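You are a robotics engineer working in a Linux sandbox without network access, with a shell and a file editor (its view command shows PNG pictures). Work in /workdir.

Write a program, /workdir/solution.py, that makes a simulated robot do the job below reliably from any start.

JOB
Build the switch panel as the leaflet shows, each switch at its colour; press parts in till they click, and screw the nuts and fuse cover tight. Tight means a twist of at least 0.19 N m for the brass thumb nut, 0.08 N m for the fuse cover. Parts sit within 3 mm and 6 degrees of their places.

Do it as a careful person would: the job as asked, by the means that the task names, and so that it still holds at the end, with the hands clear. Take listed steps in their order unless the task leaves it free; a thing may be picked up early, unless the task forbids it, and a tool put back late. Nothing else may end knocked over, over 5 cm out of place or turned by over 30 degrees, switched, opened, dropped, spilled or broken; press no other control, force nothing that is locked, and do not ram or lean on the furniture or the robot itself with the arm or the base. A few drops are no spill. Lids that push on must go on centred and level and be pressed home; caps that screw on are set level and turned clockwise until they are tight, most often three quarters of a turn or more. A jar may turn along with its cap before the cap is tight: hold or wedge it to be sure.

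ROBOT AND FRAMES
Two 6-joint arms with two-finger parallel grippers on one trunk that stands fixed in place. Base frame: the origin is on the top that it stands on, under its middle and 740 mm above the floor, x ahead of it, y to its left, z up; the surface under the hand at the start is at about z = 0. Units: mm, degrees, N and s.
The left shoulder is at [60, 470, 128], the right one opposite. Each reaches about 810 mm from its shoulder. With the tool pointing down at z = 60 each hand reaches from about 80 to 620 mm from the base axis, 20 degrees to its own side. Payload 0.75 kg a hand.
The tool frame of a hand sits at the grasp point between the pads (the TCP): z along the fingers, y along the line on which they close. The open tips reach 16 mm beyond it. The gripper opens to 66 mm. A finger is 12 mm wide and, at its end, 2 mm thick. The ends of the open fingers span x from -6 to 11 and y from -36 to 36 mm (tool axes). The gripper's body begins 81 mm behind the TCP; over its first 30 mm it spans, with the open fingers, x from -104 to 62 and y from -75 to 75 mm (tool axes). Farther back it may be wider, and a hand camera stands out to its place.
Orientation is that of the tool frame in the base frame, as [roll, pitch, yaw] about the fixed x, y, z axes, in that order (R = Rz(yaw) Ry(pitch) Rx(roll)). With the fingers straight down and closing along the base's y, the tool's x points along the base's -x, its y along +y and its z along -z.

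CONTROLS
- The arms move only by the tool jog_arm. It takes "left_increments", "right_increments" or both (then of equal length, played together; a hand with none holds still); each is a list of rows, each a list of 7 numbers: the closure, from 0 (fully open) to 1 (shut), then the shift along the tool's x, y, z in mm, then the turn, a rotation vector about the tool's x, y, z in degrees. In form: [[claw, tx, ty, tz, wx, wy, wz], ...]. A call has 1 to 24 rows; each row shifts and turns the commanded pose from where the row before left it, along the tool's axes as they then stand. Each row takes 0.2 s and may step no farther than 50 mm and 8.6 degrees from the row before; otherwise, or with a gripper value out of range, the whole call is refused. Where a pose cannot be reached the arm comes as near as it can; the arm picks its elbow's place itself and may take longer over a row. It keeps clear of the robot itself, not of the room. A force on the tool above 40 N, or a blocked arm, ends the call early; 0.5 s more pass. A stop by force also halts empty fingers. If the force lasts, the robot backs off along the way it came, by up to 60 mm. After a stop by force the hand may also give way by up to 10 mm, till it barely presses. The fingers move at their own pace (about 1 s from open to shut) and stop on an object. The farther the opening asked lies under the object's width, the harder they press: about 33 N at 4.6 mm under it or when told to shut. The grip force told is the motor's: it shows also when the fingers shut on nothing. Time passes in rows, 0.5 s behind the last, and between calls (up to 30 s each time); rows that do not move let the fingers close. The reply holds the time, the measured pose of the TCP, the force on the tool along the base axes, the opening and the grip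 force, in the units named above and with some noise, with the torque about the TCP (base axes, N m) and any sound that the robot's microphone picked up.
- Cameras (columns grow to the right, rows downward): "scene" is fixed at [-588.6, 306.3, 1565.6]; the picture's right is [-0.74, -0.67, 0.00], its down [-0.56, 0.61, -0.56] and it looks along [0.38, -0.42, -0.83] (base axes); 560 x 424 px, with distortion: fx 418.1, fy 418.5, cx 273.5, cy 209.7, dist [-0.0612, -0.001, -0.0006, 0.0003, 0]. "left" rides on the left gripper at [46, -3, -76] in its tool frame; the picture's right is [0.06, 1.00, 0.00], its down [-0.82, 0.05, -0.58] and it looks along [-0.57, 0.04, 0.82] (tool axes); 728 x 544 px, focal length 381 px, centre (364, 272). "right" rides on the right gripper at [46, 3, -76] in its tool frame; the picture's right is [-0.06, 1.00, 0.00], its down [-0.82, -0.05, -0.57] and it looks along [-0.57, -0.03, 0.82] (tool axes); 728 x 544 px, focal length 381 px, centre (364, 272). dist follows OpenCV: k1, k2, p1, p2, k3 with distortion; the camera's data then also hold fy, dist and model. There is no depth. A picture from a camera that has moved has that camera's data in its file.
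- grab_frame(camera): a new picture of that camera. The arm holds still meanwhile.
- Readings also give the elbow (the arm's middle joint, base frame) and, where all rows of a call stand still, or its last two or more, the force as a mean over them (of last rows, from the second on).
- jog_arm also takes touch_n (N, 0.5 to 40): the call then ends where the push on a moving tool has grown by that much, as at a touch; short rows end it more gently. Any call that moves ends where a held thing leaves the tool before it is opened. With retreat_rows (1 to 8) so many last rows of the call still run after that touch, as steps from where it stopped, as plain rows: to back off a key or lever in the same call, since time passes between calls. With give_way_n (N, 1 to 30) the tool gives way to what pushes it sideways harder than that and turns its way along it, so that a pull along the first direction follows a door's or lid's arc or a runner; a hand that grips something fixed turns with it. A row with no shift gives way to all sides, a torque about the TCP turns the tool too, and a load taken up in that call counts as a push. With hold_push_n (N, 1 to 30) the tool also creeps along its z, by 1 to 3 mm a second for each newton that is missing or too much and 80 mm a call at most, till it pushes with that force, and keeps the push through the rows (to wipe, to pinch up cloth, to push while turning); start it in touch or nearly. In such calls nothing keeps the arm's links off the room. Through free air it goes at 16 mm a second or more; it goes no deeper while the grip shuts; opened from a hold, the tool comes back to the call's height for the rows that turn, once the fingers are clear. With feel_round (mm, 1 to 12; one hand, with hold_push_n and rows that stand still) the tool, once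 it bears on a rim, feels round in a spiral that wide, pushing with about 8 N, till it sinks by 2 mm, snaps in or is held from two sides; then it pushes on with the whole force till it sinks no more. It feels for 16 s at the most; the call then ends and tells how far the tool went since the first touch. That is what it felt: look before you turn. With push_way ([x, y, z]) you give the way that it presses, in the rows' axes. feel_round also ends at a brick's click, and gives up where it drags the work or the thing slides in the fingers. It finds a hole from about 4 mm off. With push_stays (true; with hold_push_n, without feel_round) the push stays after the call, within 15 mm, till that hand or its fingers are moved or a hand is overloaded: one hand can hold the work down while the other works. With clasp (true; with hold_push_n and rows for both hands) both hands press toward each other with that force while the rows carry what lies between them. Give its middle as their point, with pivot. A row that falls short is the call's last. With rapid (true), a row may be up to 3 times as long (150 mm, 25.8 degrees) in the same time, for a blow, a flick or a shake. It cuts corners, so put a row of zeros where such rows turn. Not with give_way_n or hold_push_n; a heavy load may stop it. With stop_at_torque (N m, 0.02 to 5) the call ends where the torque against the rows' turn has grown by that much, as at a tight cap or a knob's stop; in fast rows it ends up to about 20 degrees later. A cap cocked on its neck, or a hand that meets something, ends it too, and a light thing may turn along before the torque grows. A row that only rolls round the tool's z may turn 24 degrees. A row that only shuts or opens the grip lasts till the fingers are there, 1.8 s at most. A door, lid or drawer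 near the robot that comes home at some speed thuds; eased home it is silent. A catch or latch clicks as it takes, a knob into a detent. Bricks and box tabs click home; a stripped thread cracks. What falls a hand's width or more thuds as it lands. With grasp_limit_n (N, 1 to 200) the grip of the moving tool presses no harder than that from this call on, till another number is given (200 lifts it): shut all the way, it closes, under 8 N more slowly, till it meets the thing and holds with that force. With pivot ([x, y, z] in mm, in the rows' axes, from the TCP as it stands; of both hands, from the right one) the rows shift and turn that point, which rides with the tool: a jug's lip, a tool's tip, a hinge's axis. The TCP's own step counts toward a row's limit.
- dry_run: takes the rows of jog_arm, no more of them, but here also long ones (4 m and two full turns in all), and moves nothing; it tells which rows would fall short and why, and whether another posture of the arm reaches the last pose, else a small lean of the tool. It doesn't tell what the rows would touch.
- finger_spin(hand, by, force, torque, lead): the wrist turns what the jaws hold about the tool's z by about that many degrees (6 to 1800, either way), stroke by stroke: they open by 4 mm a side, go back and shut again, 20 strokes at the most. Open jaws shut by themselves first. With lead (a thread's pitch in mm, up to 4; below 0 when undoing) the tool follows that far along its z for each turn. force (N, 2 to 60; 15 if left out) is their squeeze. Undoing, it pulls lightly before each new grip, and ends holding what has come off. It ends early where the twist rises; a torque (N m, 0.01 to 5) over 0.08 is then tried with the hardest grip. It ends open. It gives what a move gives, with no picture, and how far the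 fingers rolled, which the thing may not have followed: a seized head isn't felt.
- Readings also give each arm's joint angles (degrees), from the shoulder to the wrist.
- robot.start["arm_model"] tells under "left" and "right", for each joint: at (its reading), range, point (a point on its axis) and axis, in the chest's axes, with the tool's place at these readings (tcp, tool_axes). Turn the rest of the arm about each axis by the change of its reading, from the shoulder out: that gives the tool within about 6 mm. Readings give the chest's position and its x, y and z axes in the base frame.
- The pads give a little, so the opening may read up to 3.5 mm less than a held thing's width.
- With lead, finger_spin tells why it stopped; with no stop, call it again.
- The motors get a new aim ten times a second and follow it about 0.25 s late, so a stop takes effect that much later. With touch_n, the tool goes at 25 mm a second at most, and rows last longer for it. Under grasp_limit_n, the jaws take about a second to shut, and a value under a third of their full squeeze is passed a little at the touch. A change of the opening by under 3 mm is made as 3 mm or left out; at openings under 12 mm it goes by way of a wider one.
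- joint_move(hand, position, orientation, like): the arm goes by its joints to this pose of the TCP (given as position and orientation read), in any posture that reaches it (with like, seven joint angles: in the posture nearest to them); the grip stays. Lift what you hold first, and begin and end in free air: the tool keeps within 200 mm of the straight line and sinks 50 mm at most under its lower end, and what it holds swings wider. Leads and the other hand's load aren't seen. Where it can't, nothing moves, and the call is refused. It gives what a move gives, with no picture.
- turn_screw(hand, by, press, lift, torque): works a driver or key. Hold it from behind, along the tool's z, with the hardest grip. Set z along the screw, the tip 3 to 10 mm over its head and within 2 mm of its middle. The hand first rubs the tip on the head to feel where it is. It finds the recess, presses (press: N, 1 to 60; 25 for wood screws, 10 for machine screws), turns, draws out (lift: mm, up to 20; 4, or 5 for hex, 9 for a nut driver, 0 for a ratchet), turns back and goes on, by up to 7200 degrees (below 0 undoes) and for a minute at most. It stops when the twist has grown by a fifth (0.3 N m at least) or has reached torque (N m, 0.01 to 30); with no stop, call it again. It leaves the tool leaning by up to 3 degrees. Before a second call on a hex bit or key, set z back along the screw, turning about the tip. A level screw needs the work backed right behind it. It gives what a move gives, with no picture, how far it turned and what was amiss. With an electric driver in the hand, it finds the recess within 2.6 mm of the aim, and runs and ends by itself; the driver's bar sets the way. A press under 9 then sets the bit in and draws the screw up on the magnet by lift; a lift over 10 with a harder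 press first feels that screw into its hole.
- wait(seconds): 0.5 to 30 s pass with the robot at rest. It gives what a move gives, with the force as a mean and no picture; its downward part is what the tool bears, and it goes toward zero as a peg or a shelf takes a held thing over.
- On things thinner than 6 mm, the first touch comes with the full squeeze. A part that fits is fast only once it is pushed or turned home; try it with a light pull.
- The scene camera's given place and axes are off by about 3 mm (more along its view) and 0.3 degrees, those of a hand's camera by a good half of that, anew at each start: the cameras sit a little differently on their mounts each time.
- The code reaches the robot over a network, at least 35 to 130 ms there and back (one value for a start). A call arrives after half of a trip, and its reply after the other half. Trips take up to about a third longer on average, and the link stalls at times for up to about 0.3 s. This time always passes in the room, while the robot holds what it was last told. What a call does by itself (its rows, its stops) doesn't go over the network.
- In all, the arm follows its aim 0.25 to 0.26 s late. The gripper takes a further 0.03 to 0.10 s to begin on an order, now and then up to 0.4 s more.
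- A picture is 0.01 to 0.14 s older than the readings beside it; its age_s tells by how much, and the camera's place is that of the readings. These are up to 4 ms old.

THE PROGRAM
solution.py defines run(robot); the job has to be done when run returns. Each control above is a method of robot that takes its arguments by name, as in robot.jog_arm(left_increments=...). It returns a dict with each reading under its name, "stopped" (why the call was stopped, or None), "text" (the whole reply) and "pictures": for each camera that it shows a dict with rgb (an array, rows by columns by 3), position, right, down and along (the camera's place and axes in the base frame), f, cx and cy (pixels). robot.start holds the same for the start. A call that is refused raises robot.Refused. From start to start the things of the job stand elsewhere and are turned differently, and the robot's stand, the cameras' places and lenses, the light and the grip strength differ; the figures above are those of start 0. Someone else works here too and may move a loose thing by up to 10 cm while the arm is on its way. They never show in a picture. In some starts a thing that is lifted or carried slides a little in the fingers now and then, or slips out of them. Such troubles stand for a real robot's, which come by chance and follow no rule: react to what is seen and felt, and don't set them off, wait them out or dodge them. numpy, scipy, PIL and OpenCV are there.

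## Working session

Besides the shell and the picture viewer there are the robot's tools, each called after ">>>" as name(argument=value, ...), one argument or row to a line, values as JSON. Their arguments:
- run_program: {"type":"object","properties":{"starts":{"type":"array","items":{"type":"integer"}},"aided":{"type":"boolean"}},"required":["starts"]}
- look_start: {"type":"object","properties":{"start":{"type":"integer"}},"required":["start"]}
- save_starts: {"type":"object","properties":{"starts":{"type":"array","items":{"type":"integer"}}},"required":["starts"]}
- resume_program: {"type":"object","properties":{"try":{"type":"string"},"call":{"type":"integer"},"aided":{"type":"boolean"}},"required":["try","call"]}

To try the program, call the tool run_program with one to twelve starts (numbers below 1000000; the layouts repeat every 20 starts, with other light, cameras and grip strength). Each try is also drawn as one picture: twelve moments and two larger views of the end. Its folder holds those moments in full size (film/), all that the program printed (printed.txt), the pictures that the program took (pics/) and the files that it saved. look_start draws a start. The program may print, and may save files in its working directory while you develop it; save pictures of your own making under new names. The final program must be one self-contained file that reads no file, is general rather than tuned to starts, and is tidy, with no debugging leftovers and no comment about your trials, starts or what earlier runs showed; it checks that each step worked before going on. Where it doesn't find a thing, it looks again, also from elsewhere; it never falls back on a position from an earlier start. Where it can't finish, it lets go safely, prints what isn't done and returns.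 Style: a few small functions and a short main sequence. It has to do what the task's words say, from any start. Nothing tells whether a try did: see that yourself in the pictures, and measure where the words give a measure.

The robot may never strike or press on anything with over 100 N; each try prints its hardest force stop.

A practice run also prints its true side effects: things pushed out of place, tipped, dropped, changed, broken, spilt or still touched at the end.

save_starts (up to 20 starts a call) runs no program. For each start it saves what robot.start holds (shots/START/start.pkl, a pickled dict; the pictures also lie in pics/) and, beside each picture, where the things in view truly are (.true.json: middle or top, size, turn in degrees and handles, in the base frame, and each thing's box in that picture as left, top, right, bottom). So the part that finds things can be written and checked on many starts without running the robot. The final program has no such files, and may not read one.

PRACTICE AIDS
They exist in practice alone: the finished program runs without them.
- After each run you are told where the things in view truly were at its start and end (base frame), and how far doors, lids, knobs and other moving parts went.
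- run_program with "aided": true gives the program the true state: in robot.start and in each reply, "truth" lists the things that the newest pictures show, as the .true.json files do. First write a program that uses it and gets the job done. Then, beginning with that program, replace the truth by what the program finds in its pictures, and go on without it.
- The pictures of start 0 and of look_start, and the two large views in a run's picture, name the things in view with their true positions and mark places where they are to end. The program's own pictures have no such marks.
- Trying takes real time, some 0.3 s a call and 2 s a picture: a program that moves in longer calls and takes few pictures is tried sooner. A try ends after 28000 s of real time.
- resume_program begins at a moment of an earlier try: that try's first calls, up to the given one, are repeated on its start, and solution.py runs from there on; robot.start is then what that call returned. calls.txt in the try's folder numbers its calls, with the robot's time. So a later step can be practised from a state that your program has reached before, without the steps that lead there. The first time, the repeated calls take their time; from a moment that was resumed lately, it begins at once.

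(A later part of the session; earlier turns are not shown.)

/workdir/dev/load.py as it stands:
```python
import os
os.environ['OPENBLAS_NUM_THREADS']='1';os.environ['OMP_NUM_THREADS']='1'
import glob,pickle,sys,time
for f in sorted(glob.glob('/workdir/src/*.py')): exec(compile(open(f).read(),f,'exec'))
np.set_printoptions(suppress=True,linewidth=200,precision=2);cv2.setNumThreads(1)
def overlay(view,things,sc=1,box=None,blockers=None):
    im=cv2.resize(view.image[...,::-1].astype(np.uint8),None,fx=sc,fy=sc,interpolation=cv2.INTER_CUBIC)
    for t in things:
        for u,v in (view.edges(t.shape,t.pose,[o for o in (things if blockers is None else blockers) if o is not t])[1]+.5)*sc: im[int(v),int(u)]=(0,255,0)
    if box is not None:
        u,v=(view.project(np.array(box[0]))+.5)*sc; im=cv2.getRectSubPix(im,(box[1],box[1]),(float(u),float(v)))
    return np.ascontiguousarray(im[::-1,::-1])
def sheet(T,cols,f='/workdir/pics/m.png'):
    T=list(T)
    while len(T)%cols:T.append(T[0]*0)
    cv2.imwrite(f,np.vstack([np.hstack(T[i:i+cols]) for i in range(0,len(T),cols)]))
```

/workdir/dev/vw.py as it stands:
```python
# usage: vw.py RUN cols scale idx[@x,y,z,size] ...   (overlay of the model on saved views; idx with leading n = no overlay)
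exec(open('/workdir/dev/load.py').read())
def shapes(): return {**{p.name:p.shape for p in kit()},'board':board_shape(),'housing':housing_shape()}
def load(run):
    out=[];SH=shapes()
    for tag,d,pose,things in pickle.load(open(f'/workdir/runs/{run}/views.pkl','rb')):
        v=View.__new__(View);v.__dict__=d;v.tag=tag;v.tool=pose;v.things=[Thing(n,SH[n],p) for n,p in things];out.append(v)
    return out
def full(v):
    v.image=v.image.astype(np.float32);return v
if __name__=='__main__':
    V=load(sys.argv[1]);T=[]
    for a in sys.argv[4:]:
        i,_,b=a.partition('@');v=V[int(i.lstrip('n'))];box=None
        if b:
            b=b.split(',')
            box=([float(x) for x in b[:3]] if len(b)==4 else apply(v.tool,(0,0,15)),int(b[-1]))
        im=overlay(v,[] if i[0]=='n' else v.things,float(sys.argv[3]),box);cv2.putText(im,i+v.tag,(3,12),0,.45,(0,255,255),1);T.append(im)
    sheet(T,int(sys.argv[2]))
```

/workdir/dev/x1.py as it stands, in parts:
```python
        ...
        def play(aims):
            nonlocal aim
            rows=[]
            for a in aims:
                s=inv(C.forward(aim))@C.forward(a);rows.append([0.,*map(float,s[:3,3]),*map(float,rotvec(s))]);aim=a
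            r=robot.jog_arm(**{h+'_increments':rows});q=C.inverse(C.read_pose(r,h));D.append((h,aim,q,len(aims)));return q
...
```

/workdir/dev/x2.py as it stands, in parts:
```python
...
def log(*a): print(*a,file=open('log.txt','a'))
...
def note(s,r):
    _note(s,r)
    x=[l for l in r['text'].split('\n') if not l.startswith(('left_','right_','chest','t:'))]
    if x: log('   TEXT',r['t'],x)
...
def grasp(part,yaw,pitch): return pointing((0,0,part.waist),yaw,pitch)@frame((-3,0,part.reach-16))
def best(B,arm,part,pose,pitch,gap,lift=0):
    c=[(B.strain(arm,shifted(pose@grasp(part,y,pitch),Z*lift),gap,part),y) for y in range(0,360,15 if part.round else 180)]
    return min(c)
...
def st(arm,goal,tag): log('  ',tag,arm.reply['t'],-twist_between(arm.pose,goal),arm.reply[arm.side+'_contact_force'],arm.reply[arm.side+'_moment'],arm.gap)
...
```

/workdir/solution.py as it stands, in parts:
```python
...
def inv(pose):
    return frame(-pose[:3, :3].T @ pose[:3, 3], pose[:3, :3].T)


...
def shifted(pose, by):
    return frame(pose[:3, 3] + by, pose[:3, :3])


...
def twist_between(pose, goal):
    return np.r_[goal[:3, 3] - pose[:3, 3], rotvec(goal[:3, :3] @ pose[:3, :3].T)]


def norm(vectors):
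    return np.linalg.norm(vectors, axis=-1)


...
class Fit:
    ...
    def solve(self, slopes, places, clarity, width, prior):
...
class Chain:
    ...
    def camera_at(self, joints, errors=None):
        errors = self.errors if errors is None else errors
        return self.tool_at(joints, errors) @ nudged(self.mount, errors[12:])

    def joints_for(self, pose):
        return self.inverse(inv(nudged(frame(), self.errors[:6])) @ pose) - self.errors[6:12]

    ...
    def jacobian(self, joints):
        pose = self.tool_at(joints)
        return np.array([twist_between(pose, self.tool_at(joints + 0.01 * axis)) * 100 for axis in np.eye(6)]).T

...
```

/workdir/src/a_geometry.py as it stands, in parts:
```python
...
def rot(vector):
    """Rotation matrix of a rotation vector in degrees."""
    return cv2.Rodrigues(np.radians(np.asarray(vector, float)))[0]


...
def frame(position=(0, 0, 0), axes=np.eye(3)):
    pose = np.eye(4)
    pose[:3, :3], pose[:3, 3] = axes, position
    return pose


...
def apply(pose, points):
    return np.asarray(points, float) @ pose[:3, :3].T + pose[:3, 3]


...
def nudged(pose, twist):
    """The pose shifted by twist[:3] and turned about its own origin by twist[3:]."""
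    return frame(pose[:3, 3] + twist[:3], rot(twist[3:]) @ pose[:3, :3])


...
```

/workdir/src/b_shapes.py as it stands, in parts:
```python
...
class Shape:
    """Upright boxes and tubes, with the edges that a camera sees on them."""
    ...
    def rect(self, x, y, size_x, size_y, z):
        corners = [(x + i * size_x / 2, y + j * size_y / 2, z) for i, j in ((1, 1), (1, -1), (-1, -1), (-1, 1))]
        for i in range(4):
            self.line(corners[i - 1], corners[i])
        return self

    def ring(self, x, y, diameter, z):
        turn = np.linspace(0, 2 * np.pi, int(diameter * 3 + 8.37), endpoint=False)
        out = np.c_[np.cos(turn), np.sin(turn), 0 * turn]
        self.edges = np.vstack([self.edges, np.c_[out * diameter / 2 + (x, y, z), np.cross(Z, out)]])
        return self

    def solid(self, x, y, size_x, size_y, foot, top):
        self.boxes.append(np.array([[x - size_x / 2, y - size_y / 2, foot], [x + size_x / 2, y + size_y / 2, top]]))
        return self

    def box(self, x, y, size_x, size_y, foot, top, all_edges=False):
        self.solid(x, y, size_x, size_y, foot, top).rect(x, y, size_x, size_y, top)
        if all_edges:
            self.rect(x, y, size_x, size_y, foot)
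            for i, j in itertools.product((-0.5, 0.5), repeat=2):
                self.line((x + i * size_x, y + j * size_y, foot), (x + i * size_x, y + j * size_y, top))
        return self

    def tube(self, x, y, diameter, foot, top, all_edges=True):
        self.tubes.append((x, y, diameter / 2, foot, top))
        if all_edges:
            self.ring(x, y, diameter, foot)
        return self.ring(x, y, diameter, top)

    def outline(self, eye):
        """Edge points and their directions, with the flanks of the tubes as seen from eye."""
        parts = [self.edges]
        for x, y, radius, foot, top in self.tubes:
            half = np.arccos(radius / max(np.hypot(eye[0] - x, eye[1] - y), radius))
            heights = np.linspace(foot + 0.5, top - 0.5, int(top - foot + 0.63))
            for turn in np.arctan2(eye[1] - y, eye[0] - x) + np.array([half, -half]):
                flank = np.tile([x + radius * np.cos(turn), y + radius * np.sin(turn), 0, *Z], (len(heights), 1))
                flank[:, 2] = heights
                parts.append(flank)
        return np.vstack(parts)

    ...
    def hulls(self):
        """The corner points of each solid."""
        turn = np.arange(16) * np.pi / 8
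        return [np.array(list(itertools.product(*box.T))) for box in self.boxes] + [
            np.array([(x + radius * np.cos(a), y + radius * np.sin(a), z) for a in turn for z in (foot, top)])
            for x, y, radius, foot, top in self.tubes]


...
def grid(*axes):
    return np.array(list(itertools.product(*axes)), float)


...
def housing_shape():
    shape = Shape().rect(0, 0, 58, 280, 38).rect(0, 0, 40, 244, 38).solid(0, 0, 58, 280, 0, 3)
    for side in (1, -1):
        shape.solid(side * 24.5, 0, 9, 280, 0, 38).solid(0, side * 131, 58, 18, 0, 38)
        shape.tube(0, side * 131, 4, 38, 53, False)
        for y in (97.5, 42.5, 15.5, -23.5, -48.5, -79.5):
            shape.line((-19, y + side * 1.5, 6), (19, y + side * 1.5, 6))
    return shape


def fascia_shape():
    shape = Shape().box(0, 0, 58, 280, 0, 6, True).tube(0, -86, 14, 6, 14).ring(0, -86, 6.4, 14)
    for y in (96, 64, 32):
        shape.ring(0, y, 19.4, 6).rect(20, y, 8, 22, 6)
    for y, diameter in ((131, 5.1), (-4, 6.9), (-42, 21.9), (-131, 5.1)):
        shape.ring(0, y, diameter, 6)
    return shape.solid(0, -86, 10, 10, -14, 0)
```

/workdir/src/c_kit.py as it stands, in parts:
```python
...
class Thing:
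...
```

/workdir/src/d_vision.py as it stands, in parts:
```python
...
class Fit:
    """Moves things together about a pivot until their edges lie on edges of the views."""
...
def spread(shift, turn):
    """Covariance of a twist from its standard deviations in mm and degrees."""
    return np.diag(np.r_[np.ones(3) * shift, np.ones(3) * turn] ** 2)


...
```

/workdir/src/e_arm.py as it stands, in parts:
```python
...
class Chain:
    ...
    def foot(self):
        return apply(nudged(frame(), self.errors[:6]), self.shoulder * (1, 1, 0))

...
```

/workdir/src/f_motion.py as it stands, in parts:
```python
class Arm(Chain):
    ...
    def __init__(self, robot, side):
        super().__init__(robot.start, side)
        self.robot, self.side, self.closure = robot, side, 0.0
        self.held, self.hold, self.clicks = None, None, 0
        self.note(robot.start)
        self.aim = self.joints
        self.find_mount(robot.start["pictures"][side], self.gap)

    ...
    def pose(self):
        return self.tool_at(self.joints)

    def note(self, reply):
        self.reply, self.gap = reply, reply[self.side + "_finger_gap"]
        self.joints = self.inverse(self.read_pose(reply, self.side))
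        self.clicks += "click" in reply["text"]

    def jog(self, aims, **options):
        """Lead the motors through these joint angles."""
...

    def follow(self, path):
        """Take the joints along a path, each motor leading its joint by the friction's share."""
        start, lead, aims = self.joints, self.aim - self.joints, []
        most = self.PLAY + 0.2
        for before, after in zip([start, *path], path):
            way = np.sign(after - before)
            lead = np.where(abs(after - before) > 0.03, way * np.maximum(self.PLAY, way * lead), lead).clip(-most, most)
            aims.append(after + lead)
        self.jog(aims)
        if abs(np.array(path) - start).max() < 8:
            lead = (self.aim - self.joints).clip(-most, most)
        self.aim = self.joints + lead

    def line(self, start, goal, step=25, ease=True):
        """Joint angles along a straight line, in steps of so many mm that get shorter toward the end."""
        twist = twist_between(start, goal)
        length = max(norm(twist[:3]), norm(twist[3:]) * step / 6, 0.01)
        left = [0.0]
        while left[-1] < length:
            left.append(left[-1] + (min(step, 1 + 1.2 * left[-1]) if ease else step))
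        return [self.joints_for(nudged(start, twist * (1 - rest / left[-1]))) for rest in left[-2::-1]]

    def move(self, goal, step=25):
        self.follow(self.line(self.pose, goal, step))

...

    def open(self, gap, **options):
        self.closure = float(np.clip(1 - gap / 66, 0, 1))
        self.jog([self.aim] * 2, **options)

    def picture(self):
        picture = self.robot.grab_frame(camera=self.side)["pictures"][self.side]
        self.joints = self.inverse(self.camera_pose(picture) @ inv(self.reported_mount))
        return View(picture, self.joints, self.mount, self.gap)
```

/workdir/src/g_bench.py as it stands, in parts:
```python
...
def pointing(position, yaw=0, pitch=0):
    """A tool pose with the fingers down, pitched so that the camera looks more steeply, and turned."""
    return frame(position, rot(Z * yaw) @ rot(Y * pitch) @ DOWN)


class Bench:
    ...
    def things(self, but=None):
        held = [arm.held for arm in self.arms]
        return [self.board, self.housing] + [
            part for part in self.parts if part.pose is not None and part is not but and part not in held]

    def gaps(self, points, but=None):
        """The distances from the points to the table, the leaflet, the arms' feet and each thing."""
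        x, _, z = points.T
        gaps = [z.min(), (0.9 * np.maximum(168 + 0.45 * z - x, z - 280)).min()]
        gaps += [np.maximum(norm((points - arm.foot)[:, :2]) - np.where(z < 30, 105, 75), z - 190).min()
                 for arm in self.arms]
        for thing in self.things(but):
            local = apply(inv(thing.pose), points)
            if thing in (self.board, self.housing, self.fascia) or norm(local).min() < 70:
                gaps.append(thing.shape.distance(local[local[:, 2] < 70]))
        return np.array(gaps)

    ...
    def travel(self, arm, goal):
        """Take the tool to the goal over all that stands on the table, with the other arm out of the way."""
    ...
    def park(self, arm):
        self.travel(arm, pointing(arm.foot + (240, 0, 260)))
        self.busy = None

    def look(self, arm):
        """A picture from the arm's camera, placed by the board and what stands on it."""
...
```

View /workdir/pics/m.png

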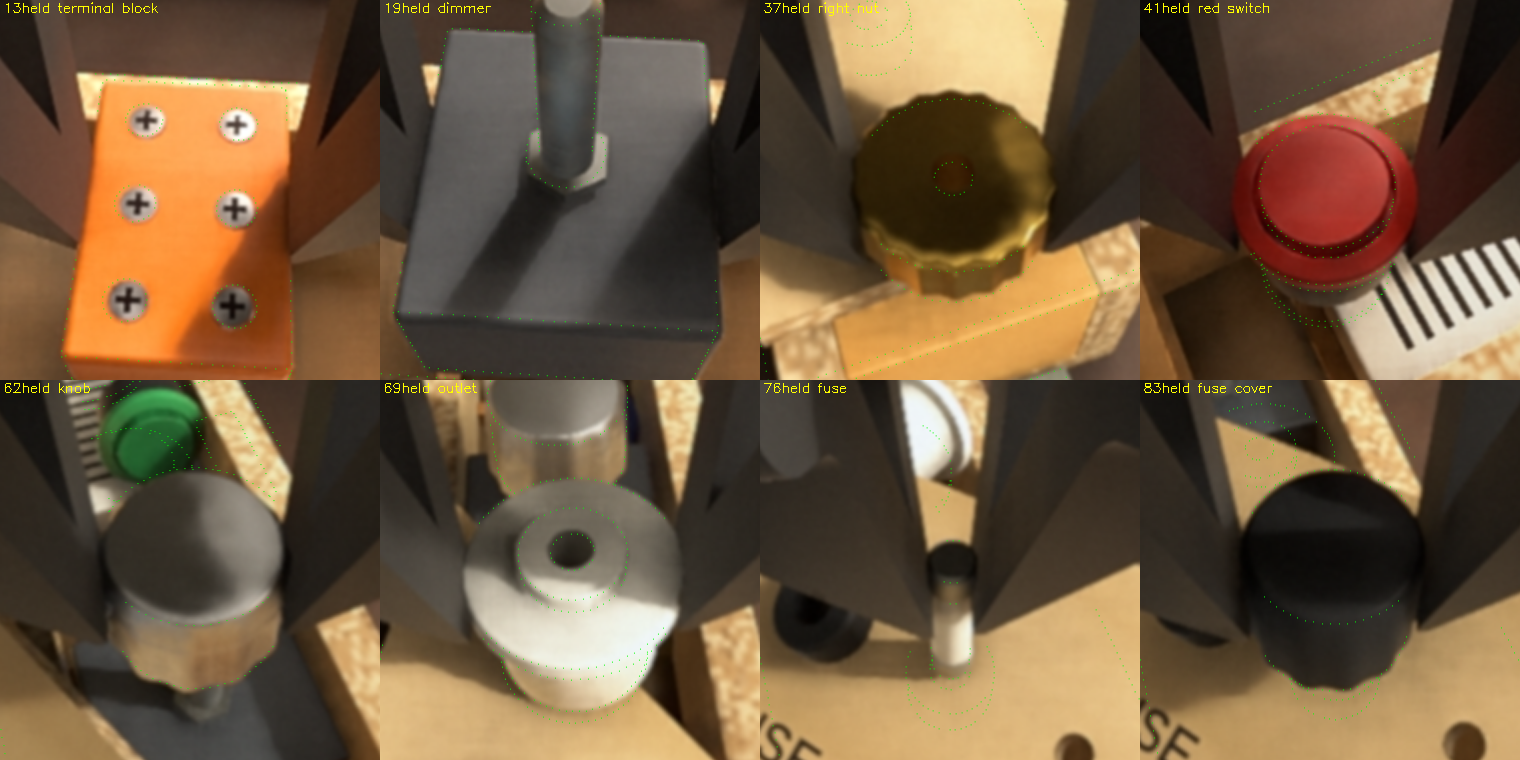

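```bash
cd /workdir; python3 - <<'EOF'
import re
s=open('src/f_motion.py').read()
a=s.index('    def follow(');b=s.index('    def line(')
s=s[:a]+'''    def follow(self, path, free=True):
        """Take the joints along a path, each motor leading its joint by its play. In free air, learn from the miss."""
        far = abs(np.array(path) - self.joints).max() > 8
        goal, aims, driven = self.joints, [self.aim], np.zeros(6, bool)
        for joints in path:
            due = abs(joints - goal) > 0.06
            aims.append(np.where(due, joints + np.sign(joints - goal) * self.PLAY, aims[-1]))
            goal, driven = np.where(due, joints, goal), driven | due
        self.jog(aims[1:])
        self.aim = self.aim + free * (1 if far else 0.5) * driven * (self.joints - goal)

'''+s[b:]
a=s.index('    def move(');b=s.index('    def open(')
s=s[:a]+'''    def move(self, goal, step=25, free=True):
        self.follow(self.line(self.pose, goal, step), free)

    def settle(self, goal, within):
        """Bring the tool exactly over the goal; the wrist alone takes out the last millimetres."""
        for attempt in range(10):
            miss = twist_between(self.pose, goal)
            if attempt and self.load > 9:
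                return
            if norm(miss[:2]) > 3 or abs(miss[2]) > 1 + within or norm(miss[3:]) > 1 + within:
                self.move(goal)
            elif norm(miss[:2]) > within or abs(miss[5]) > within:
                self.follow([self.joints + self.wrist_step(miss[[0, 1, 5]])])
            else:
                return

    def wrist_step(self, step):
        """The change of the joints by which the wrist alone shifts the tool in x and y and turns it about z."""
        slopes = self.jacobian(self.joints)[[0, 1, 5], 3:]
        return np.r_[0, 0, 0, np.linalg.solve(slopes.T @ slopes + 0.01 * np.eye(3), slopes.T @ step)]

    def bear(self, pose, force):
        """The aim at which the tool, standing at this pose, presses straight down with that force."""
        joints = self.joints_for(pose)
        strain = -force * np.degrees(self.jacobian(joints)[2]) / 1000 / self.STIFFNESS
        return joints + strain + self.PLAY * np.tanh(strain / 0.1)

'''+s[b:]
s=s.replace('''self.clicks += "click" in reply["text"]''','''self.load = reply[self.side + "_contact_force"][2]
        self.clicks += any(sound in reply["text"].partition("heard:")[2] for sound in ("snap", "click"))''')
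s=s.replace("self.aim = self.joints\n                raise","self.aim = self.joints + self.SAG\n                raise")
open('src/f_motion.py','w').write(s)
s=open('src/b_shapes.py').read()
s=s.replace("solid(0, 0, 58, 280, 0, 3)","solid(0, 0, 58, 280, 0, 11)").replace("1.5, 6), (19, y + side * 1.5, 6))","1.5, 11), (19, y + side * 1.5, 11))")
open('src/b_shapes.py','w').write(s)
s=open('src/g_bench.py').read()
s=s.replace('''        for thing in self.things(but):
            local''','''        gaps.append((norm((points - (self.arms[0].foot + self.arms[1].foot) / 2)[:, :2]) - np.where(z < 45, 52, 38)).min())
        for thing in self.things(but):
            local''')
open('src/g_bench.py','w').write(s)
s=open('dev/x2.py').read()
s=s.replace("('left_','right_','chest','t:')","('left','right','chest','t:','stops so')")
open('dev/x2.py','w').write(s)
EOF
cat > dev/x4.py <<'EOF'
def one(B,p):
    if p.name in('left nut','green switch','blue switch'): return
    c,y0,arm=min(((*best(B,a,p,p.pose,0,min(66,p.width+14)),a) for a in B.arms),key=lambda c:c[0]);log('==',p.name)
    G=p.pose@grasp(p,y0,0);B.travel(arm,shifted(G,Z*45));arm.open(p.width+14);look(B,arm,'hover '+p.name)
    arm.settle(shifted(G,Z*25),1);arm.move(G,10);arm.settle(G,.5);st(arm,G,'at');arm.open(0);st(arm,G,'shut');G=arm.pose;arm.held=p;arm.hold=inv(G)@p.pose
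    arm.move(shifted(G,Z*40),10)
    sg=1 if arm.side=='left' else -1;o=B.arms[sg>0];c=np.array([-20,sg*60,230.])
    B.travel(arm,pointing(c+Z*15,-sg*90));B.busy=None
    cam=pointing(c,sg*90,-52);cam=shifted(cam,-sg*Y*(45 if p is not B.fascia else 190))
    B.travel(o,shifted(cam,-sg*Y*60));o.open(66);o.settle(cam,2)
    for k,P in enumerate((None,pointing(c+Z*15+sg*Y*15,-sg*90,-45))):
        if P is not None: arm.settle(P,2)
        v=o.picture();v.camera=o.camera_at(v.joints);d=dict(v.__dict__);d['image']=v.image.round().astype(np.uint8)
        VIEWS.append(('side '+p.name,d,arm.pose,[(p.name,arm.pose@arm.hold)]));log('  look',len(VIEWS)-1,'side',p.name)
    o.move(shifted(cam,-sg*Y*80));B.park(o);B.busy=arm
    B.travel(arm,shifted(G,Z*25));arm.settle(shifted(G,Z*18),.4);arm.move(G,3);arm.open(p.width+10);arm.held=None;arm.move(shifted(G,Z*50),10)
EOF
cat src/*.py dev/x2.py dev/x4.py > solution.py
```

```text
(no output)
```

>>> run_program(
  starts=[15],
  aided=true,
)

```text
start 15: the program ran to its end; ended at 833 s after 450 calls; force stops 0; side effects: none; picture: runs/010_start15/film.png
truly, at the start (base frame, mm): led driver middle [352.0, 281.0, 22.0], turned -95.0 degrees; dimmer unit middle [143.0, 246.0, 41.0], turned -160.0 degrees; plywood fascia middle [320.0, 10.0, 37.0], turned -90.0 degrees; terminal block middle [389.0, 30.0, 21.0], turned -81.0 degrees; brass thumb nut middle [413.0, -213.0, 22.0], turned 3.0 degrees; brass thumb nut middle [405.0, -275.0, 22.0], turned 2.0 degrees; red snap-in switch middle [210.0, 225.0, 31.0], turned -90.0 degrees; green snap-in switch middle [210.0, 325.0, 31.0], turned -90.0 degrees; blue snap-in switch middle [210.0, 275.0, 31.0], turned -90.0 degrees; round outlet middle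 [160.0, -205.0, 33.0], turned -90.0 degrees; dimmer knob middle [225.0, -308.0, 23.0], turned -5.0 degrees; fuse cover middle [357.0, -211.0, 25.0], turned 161.0 degrees; switch panel board middle [270.0, 10.0, 19.0], turned -90.0 degrees; panel housing middle [205.0, 10.0, 42.0], turned -90.0 degrees; switch panel leaflet middle [566.0, -47.0, 133.0], turned -91.0 degrees
truly, at the end (base frame, mm): led driver middle [352.0, 276.0, 22.0], turned -108.0 degrees; dimmer unit middle [143.0, 245.0, 41.0], turned -160.0 degrees; plywood fascia middle [320.0, 13.0, 37.0], turned -90.0 degrees; fuse middle [171.0, -254.0, 34.0], turned -66.0 degrees; terminal block middle [389.0, 32.0, 21.0], turned -81.0 degrees; brass thumb nut middle [413.0, -213.0, 22.0], turned 3.0 degrees; brass thumb nut middle [403.0, -276.0, 22.0], turned 3.0 degrees; red snap-in switch middle [211.0, 225.0, 31.0], turned -93.0 degrees; green snap-in switch middle [210.0, 325.0, 31.0], turned -90.0 degrees; blue snap-in switch middle [210.0, 275.0, 31.0], turned -90.0 degrees; round outlet middle [160.0, -205.0, 33.0], turned -90.0 degrees; dimmer knob middle [223.0, -309.0, 23.0], turned -5.0 degrees; fuse cover middle [355.0, -211.0, 25.0], turned 161.0 degrees
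```

```bash
cd /workdir; ./lg 010_start15 | grep -v look | cut -c1-150;  python3 dev/vw.py 010_start15 5 2.5 $(./lg 010_start15 | grep -E "look.*side" | awk '{printf "n%s@330 ",$2}')
```

```text
[-271.08 -8.76 -0.65 -0.04 -0.38 -0.11 -0.52 0.06 0.17 1.52 -0.59 0.44 -0.16 0.33 -0.13 -0.06 0.05 -0.05]
[-276.09 -8.53 -1.7 -0.32 0.17 0.33 0.42 -0.47 0.25 -2.28 -1.46 -1.88 0.84 0.16 0.68 0.18 -0.13 -0.03]
== terminal block
 at 121.3 [ 0.36 0.2 -0.55 0.06 0.08 -0.13] [-1.6, 3.0, 0.2] [-0.01, -0.01, -0.01] 40.0
 shut 122.5 [ 0.66 -0.4 1.16 -0.04 0.07 0.06] [-1.1, 1.9, 0.4] [0.05, 0.0, -0.01] 24.8
== dimmer
 at 206.3 [ 0.12 0.04 -1.22 0.04 -0.06 -0.06] [0.5, 0.1, 1.2] [0.02, 0.01, 0.02] 47.8
 shut 207.6 [ 0.43 -0.16 -1.21 -0.06 -0.09 -0.16] [0.9, -0.2, -0.4] [-0.03, -0.02, -0.04] 32.8
== LED driver
 at 278.9 [ 0.49 -0.07 -0.14 0.03 -0.15 -0.34] [0.9, -1.0, 1.5] [0.02, 0.01, -0.01] 64.0
 shut 280.2 [ 0.3 -0.37 -0.23 -0.07 -0.14 -0.04] [0.5, 0.7, 2.5] [0.06, 0.01, -0.04] 48.8
 TEXT 282.1 ['stopped in row 7 (left hand): the held thing left the tool; the commanded pose is now the measured one']
TROUBLE the left arm stopped: stopped in row 7 (left hand): the held thing left the tool; the commanded pose is now the measured one
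== fascia
 at 302.6 [-0.29 -0.29 0.23 -0.21 0.31 0.22] [-0.2, -0.4, -1.8] [-0.04, -0.03, 0.01] 66.0
 shut 304.2 [ 0.01 -0.7 2.24 -0.31 0.31 0.21] [-1.5, 0.8, 0.4] [-0.01, -0.05, 0.02] 55.4
== right nut
 at 390.8 [-0.28 -0.27 -0.44 -0.15 0.04 0.04] [-1.6, -1.2, 0.0] [0.0, -0.02, 0.01] 38.0
 shut 392.0 [-0.16 -0.38 0.56 -0.26 0.14 0.03] [-3.1, -1.1, -0.5] [0.0, -0.01, 0.03] 22.8
== red switch
 at 470.7 [ 0.15 0.09 -1.16 0.13 -0.37 -0.08] [-0.1, 0.2, 0.6] [-0.07, -0.01, -0.01] 37.0
 shut 471.9 [ 0.37 -0.2 -1.46 -0.04 -0.47 -0.07] [1.4, -0.6, 1.7] [0.04, 0.02, -0.02] 21.6
== knob
 at 549.4 [-0.36 0.07 -1.33 0.05 0.5 0.28] [-0.7, 0.2, -0.2] [0.0, -0.03, -0.02] 37.8
 shut 550.8 [-0.36 -0.03 -1.33 0.05 0.5 0.28] [0.7, 0.8, -0.2] [0.02, 0.02, -0.01] 22.4
== outlet
 at 623.3 [-0.4 -0.28 -1.25 0.01 -0.11 0.27] [0.5, 0.2, 1.2] [-0.02, -0.02, 0.01] 42.4
 shut 624.6 [ 0.29 -0.95 -1.73 -0.09 -0.3 0.17] [0.5, -0.3, 1.2] [0.03, 0.01, 0.0] 26.4
== fuse
 at 700.7 [-1.7 1.05 1.45 0.24 0.11 0. ] [0.1, -0.3, 0.0] [-0.01, -0.05, 0.0] 19.6
 shut 701.9 [-0.7 0.57 1.78 0.21 -0.11 0.01] [1.4, -1.8, 0.1] [-0.05, -0.07, 0.04] 5.0
== fuse cover
 at 768.9 [ 0.31 0.32 -0.77 -0.04 -0.19 -0.13] [-0.3, 1.4, 1.1] [-0.03, 0.01, -0.01] 36.0
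 shut 770.2 [ 0.1 0.43 -1.17 -0.03 -0.19 -0.13] [0.3, 0.1, 1.6] [0.0, 0.04, 0.02] 21.2
```

View /workdir/pics/m.png

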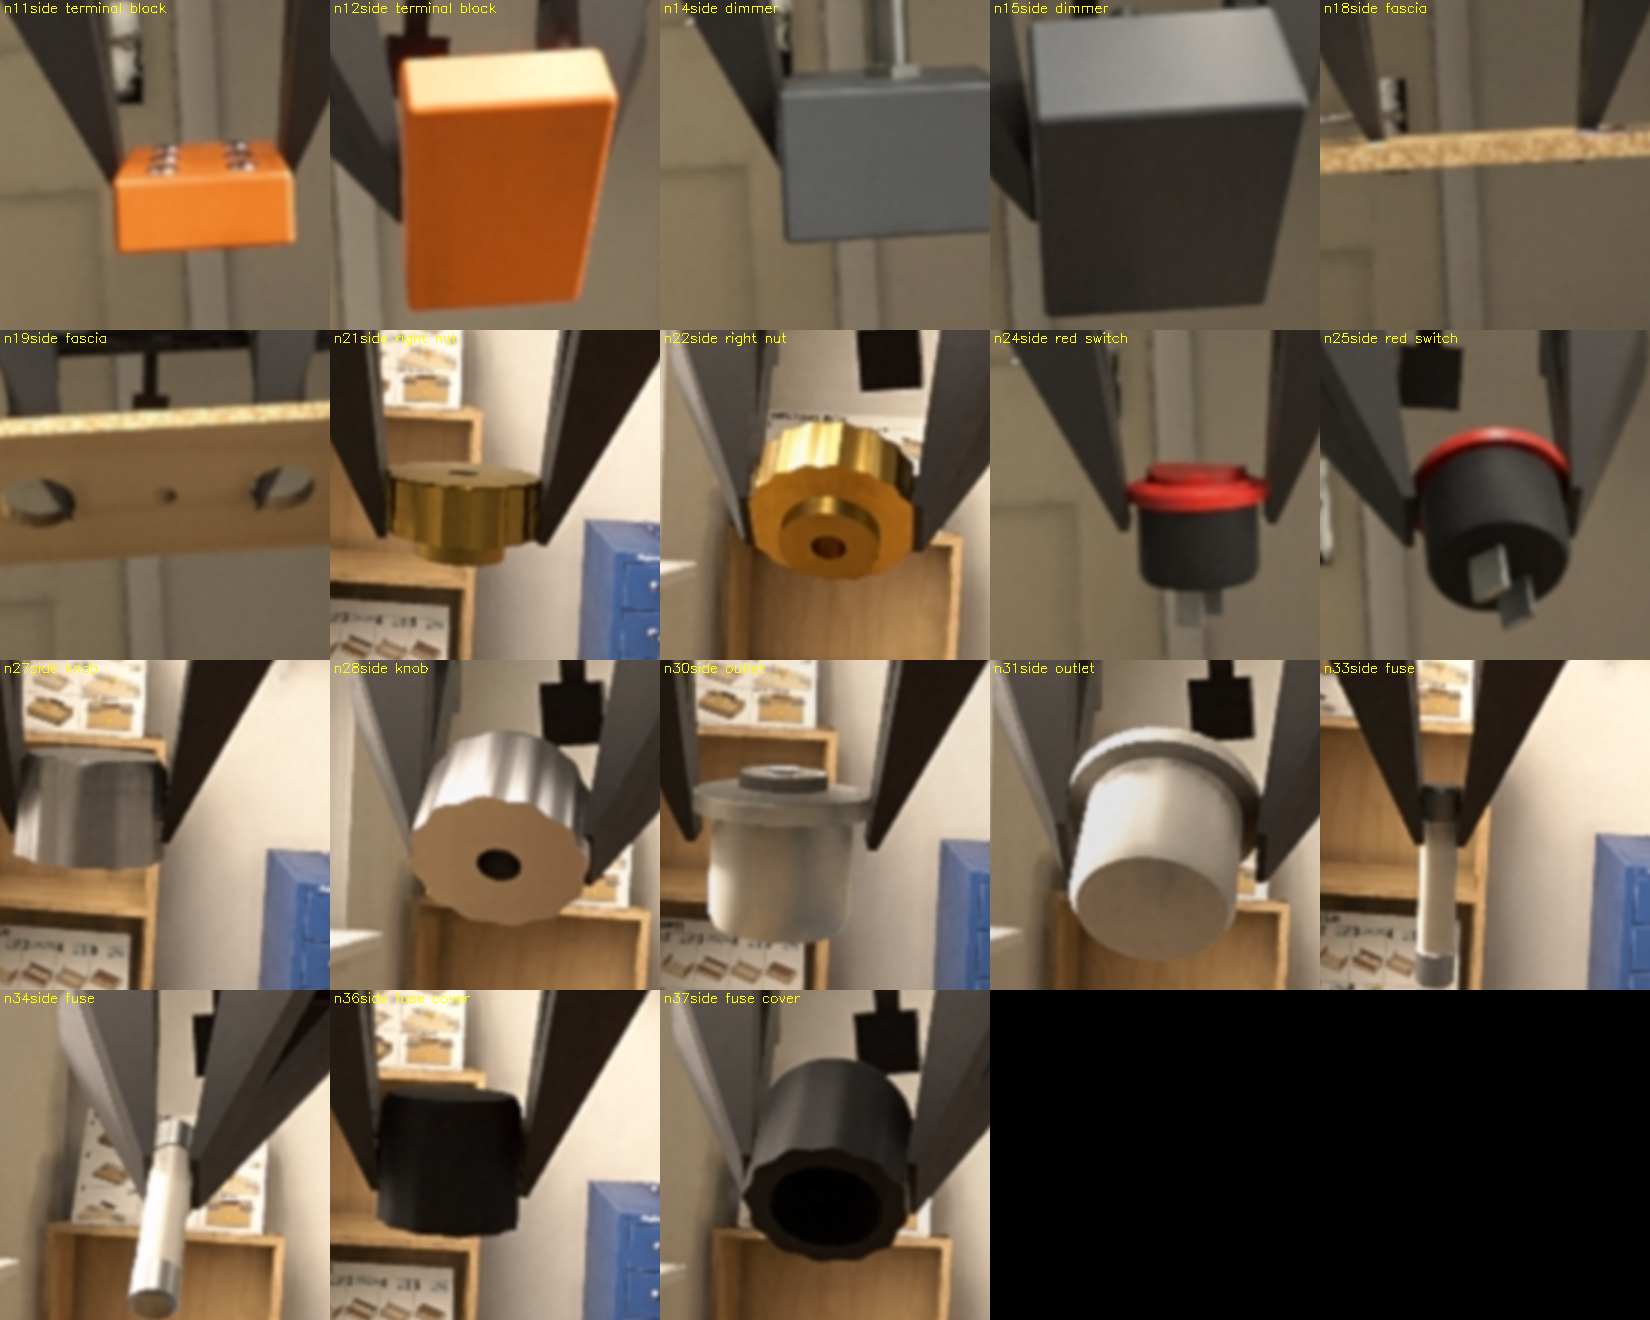

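```bash
cd /workdir; cat > dev/t_dims2.py <<'EOF'
__name__='x';exec(open('/workdir/dev/vw.py').read())
V=load('008_start15')+load('010_start15')
def cone(d0,d1,h):
    s=Shape().ring(0,0,d0,0).ring(0,0,d1,h);s.tubes=[(0,0,(d0+(d1-d0)*(k+.5)/3)/2,h*k/3,h*(k+1)/3-(k==2)*.8) for k in range(3)];return s
M={'red switch':([19,7,23,19.5,21.8,16.4,24.8],lambda p:Shape().tube(0,0,p[0],p[1],p[3]).tube(0,0,p[2],p[3],p[4]).tube(0,0,p[5],p[4],p[6])),
'outlet':([21.5,28,18,21,13.5,24,5.4],lambda p:Shape().tube(0,0,p[0],0,p[2]).tube(0,0,p[1],p[2],p[3]).tube(0,0,p[4],p[3],p[5]).ring(0,0,p[6],p[5])),
'right nut':([14,23.7,4,13,4.6],lambda p:Shape().tube(0,0,p[0],0,p[2]).tube(0,0,p[1],p[2],p[3]).ring(0,0,p[4],p[3]).ring(0,0,p[4],0)),
'knob':([23.5,22,16],lambda p:cone(*p)),'fuse cover':([22,20.5,20],lambda p:cone(*p)),
'fuse':([6,32,26.3],lambda p:Shape().tube(0,0,p[0],0,p[1]).ring(0,0,p[0],p[2]).ring(0,0,p[0],p[1]-p[2])),
'terminal block':([37.4,25.4,10.2,12.2,6.3,4.6,10.6],lambda p:[s:=Shape().box(0,0,p[0],p[1],0,p[2],True),[s.ring(x,y,p[5],p[6]) for x,y in grid((-p[3],0,p[3]),(-p[4],p[4]))]][0])}
for n,(p,mk) in M.items():
    W=[full(v) for v in V if v.tag.split(' ',1)[-1]==n and v.tag.split()[0] in('hover','shut','held','side')]
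    def ev(p,show=False):
        s=mk(p);q=[]
        for v in W:
            P=[t.pose for t in v.things if t.name==n][0];sd=v.tag[:4]=='side'
            if not hasattr(v,'tw'): v.tw=Fit([v],[Thing(n,s,P)],P[:3,3]+10*Z,spread(3,3) if sd else spread((1,1,.3),.5),(),(8,5,3,2,1.2)).twist
            f=Fit([v],[Thing(n,s,P)],P[:3,3]+10*Z,spread(2,3) if sd else spread((1,1,.3),.5),(),(1.5,.9),v.tw);q.append(f.quality)
            if show: print('   ',v.tag,'%.2f'%f.quality,f.twist)
        return np.mean(q)
    p=np.array(p,float);b0=ev(p)
    for it in range(3):
        for i in range(len(p)):
            ds=np.linspace(-.6,.6,7);q=np.array([ev(p+d*np.eye(len(p))[i]) for d in ds]);w=np.exp((q-q.max())/.004);p[i]+=w@ds/w.sum()
    print(n,p,'%.2f %.2f'%(b0,ev(p)))
EOF
python3 dev/t_dims2.py
```

```text
red switch [19.09  6.91 22.91 19.98 21.67 15.7  24.97] 0.60 0.63
outlet [21.84 27.9  17.72 20.72 13.56 24.43  5.51] 0.51 0.52
right nut [13.65 23.79  3.99 13.1   4.87] 0.63 0.64
knob [24.52 21.18 15.86] 0.49 0.64
fuse cover [22.47 20.44 19.7 ] 0.64 0.66
fuse [ 5.75 31.83 25.44] 0.51 0.54
terminal block [37.37 25.78 10.81 12.2   6.3   4.6  10.  ] 0.63 0.72
```

```bash
cd /workdir; python3 - <<'EOF'
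s=open('src/b_shapes.py').read()
s=s.replace('''    def outline(self, eye):''','''    def cone(self, foot_diameter, top_diameter, height):
        for low in (0, 1 / 3, 2 / 3):
            diameter = foot_diameter + (top_diameter - foot_diameter) * (low + 1 / 6)
            self.tubes.append((0, 0, diameter / 2, low * height, min((low + 1 / 3) * height, height - 0.8)))
        return self.ring(0, 0, foot_diameter, 0).ring(0, 0, top_diameter, height)

    def outline(self, eye):''')
open('src/b_shapes.py','w').write(s)
EOF
cat > src/c_kit.py <<'EOF'


# ---------------------------------------------------------------- the kit

WORK_DISTANCE = 320
BOARD_TOP = 15


class Thing:
    def __init__(self, name, shape, pose=None):
        self.name, self.shape, self.pose = name, shape, pose

    def moved(self, motion):
        return Thing(self.name, self.shape, motion @ self.pose)


class Part(Thing):
    """A part of the panel. Its origin is the middle of its foot.

    seat: where it belongs, along and above the housing. entry: how far above that it first meets the panel.
    grip: the height down to which the fingers take it. pressed: the opening and height at which they press it home.
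    """

    def __init__(self, name, shape, seat, entry, grip, pressed=None, torque=0):
        super().__init__(name, shape)
        self.seat, self.entry, self.grip, self.pressed, self.torque = frame((0, *seat)), entry, grip, pressed, torque
        self.corners = np.vstack(shape.hulls())
        self.size, self.round = np.ptp(self.corners, axis=0), not shape.boxes
        self.fitted = False


def kit():
    """The parts in the leaflet's order."""
    block = Shape().box(0, 0, 37.5, 25.7, 0, 10.5, True)
    for x, y in grid((-12.2, 0, 12.2), (-6.3, 6.3)):
        block.ring(x, y, 4.6, 10.5)
    dimmer = Shape().box(0, 0, 37.3, 33.3, 0, 22, True).tube(0, 0, 9, 22, 24, False).tube(0, 0, 6, 24, 50.7, False)
    driver = Shape().box(0, 0, 37.6, 49.6, 0, 14, True)
    for y in range(-16, 17, 4):
        driver.rect(0, y, 26, 1.5, 14)
    nut = Shape().tube(0, 0, 13.7, 0, 4).tube(0, 0, 23.8, 4, 13).ring(0, 0, 4.8, 13).ring(0, 0, 4.8, 0)
    switch = Shape().tube(0, 0, 19, 7, 20).tube(0, 0, 22.9, 20, 21.8).tube(0, 0, 15.8, 21.8, 25)
    knob = Shape().cone(24.4, 21.3, 16).ring(0, 0, 6.2, 0)
    outlet = Shape().tube(0, 0, 21.8, 0, 17.8).tube(0, 0, 27.9, 17.8, 20.8).tube(0, 0, 13.6, 20.8, 24.2).ring(0, 0, 5.5, 24.2)
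    fuse = Shape().tube(0, 0, 5.9, 0, 32).ring(0, 0, 5.9, 26).ring(0, 0, 5.9, 6)
    cover = Shape().cone(22.4, 20.4, 19.8).ring(0, 0, 14.6, 0)
    return [Part("terminal block", block, (-64, 6), 5, 2.5, (6, 10.5)),
            Part("dimmer", dimmer, (-4, 6), 5, 8, (18, 22)),
            Part("LED driver", driver, (70, 6), 5, 3.5, (18, 14)),
            Part("fascia", fascia_shape(), (0, 38), 19, -3.5, (24, 6)),
            Part("left nut", nut, (131, 44), 9, 3, torque=0.19),
            Part("right nut", nut, (-131, 44), 9, 3, torque=0.19),
            Part("red switch", switch, (96, 24), 13, 16.5, (4, 25)),
            Part("green switch", switch, (64, 24), 13, 16.5, (4, 25)),
            Part("blue switch", switch, (32, 24), 13, 16.5, (4, 25)),
            Part("knob", knob, (-4, 45), 12, 4, (4, 16)),
            Part("outlet", outlet, (-42, 26), 18, 14.5, (4, 24)),
            Part("fuse", fuse, (-86, 28), 24, 21, (0, 32)),
            Part("fuse cover", cover, (-86, 44), 16, 6, torque=0.08)]
EOF
cat > src/i_handling.py <<'EOF'


# ---------------------------------------------------------------- choosing a grip

PAD = np.array([3.0, 0, 11])
TIP = np.array([3.0, 0, 16])


def grip_pose(part, yaw, pitch):
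    """The tool's pose in the frame of the part that it holds."""
    extent = 5 * (abs(np.cos(np.radians(pitch))) + abs(np.sin(np.radians(pitch))))
    height = part.grip + extent if abs(pitch) < 90 else part.size[2] - 2 - extent
    return pointing(Z * height, yaw, pitch) @ frame(-PAD)


def grip_width(part, yaw):
    return part.size[0 if yaw % 180 else 1]


class Move:
    """One arm takes a part with the tool at this yaw and pitch to it, and sets it down in the pose goal."""

    def __init__(self, strain, arm, yaw, pitch, goal):
        self.strain, self.arm, self.yaw, self.pitch, self.goal = strain, arm, yaw, pitch, goal


def best_move(bench, part, start, goal, seated, arms):
    """The least awkward move of a part from start to goal. Unless it is seated there, it may arrive turned."""
    yaws = range(0, 360, 15 if part.round else 90)
    if seated and not part.round:
        yaws = (90, 270) if part is bench.fascia else (0, 180)
    turns = (0,) if part is bench.fascia else (0, 180) if seated and not part.round else range(0, 360, 15)
    upright = goal[2, 2] > 0.9
    pitches = range(-50, 51, 10) if upright else (-140, -130, -120, 120, 130, 140)
    best = Move(np.inf, None, 0, 0, goal)
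    for arm, pitch in itertools.product(arms, sorted(pitches, key=abs)):
        def strain(pose, yaw, room):
            return bench.strain(arm, pose @ grip_pose(part, yaw, pitch), min(grip_width(part, yaw) + room, 66), part)

        handicap = seated * (pitch / 15) ** 2
        if handicap > best.strain:
            continue
        for taking, yaw in sorted((strain(start, yaw, 12), yaw) for yaw in yaws)[:1 if part.round and upright else 2]:
            for turn in turns if taking + handicap < best.strain else ():
                pose = nudged(goal, np.r_[0, 0, 0, 0, 0, turn])
                total = handicap + taking + strain(shifted(pose, Z * 6 * seated), yaw, 7)
                if total < best.strain:
                    best = Move(total, arm, yaw, pitch, pose)
    return best


def resting(part, position, axes):
    """The pose in which a part, turned like this, lies on the board."""
    return frame((*position, BOARD_TOP - (part.corners @ axes[2]).min()), axes)


def staging_move(bench, part):
    """A move to a free place on the board that brings a part nearer to upright, or in reach of the other arm."""
    axes = rot(Y * 90) if part.pose[2, 2] < -0.2 else np.eye(3)
    places = [resting(part, position, axes) for position in grid(range(-135, 100, 20), range(-300, 301, 25))]
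    room = [min(np.delete(bench.gaps(apply(place, part.corners) + Z * 5, part), 0).min(), 5) for place in places]
    return None


def choose_move(bench, part):
    seat = bench.housing.pose @ part.seat
    return best_move(bench, part, part.pose, seat, True, bench.arms)
EOF
```

```text
(no output)
```

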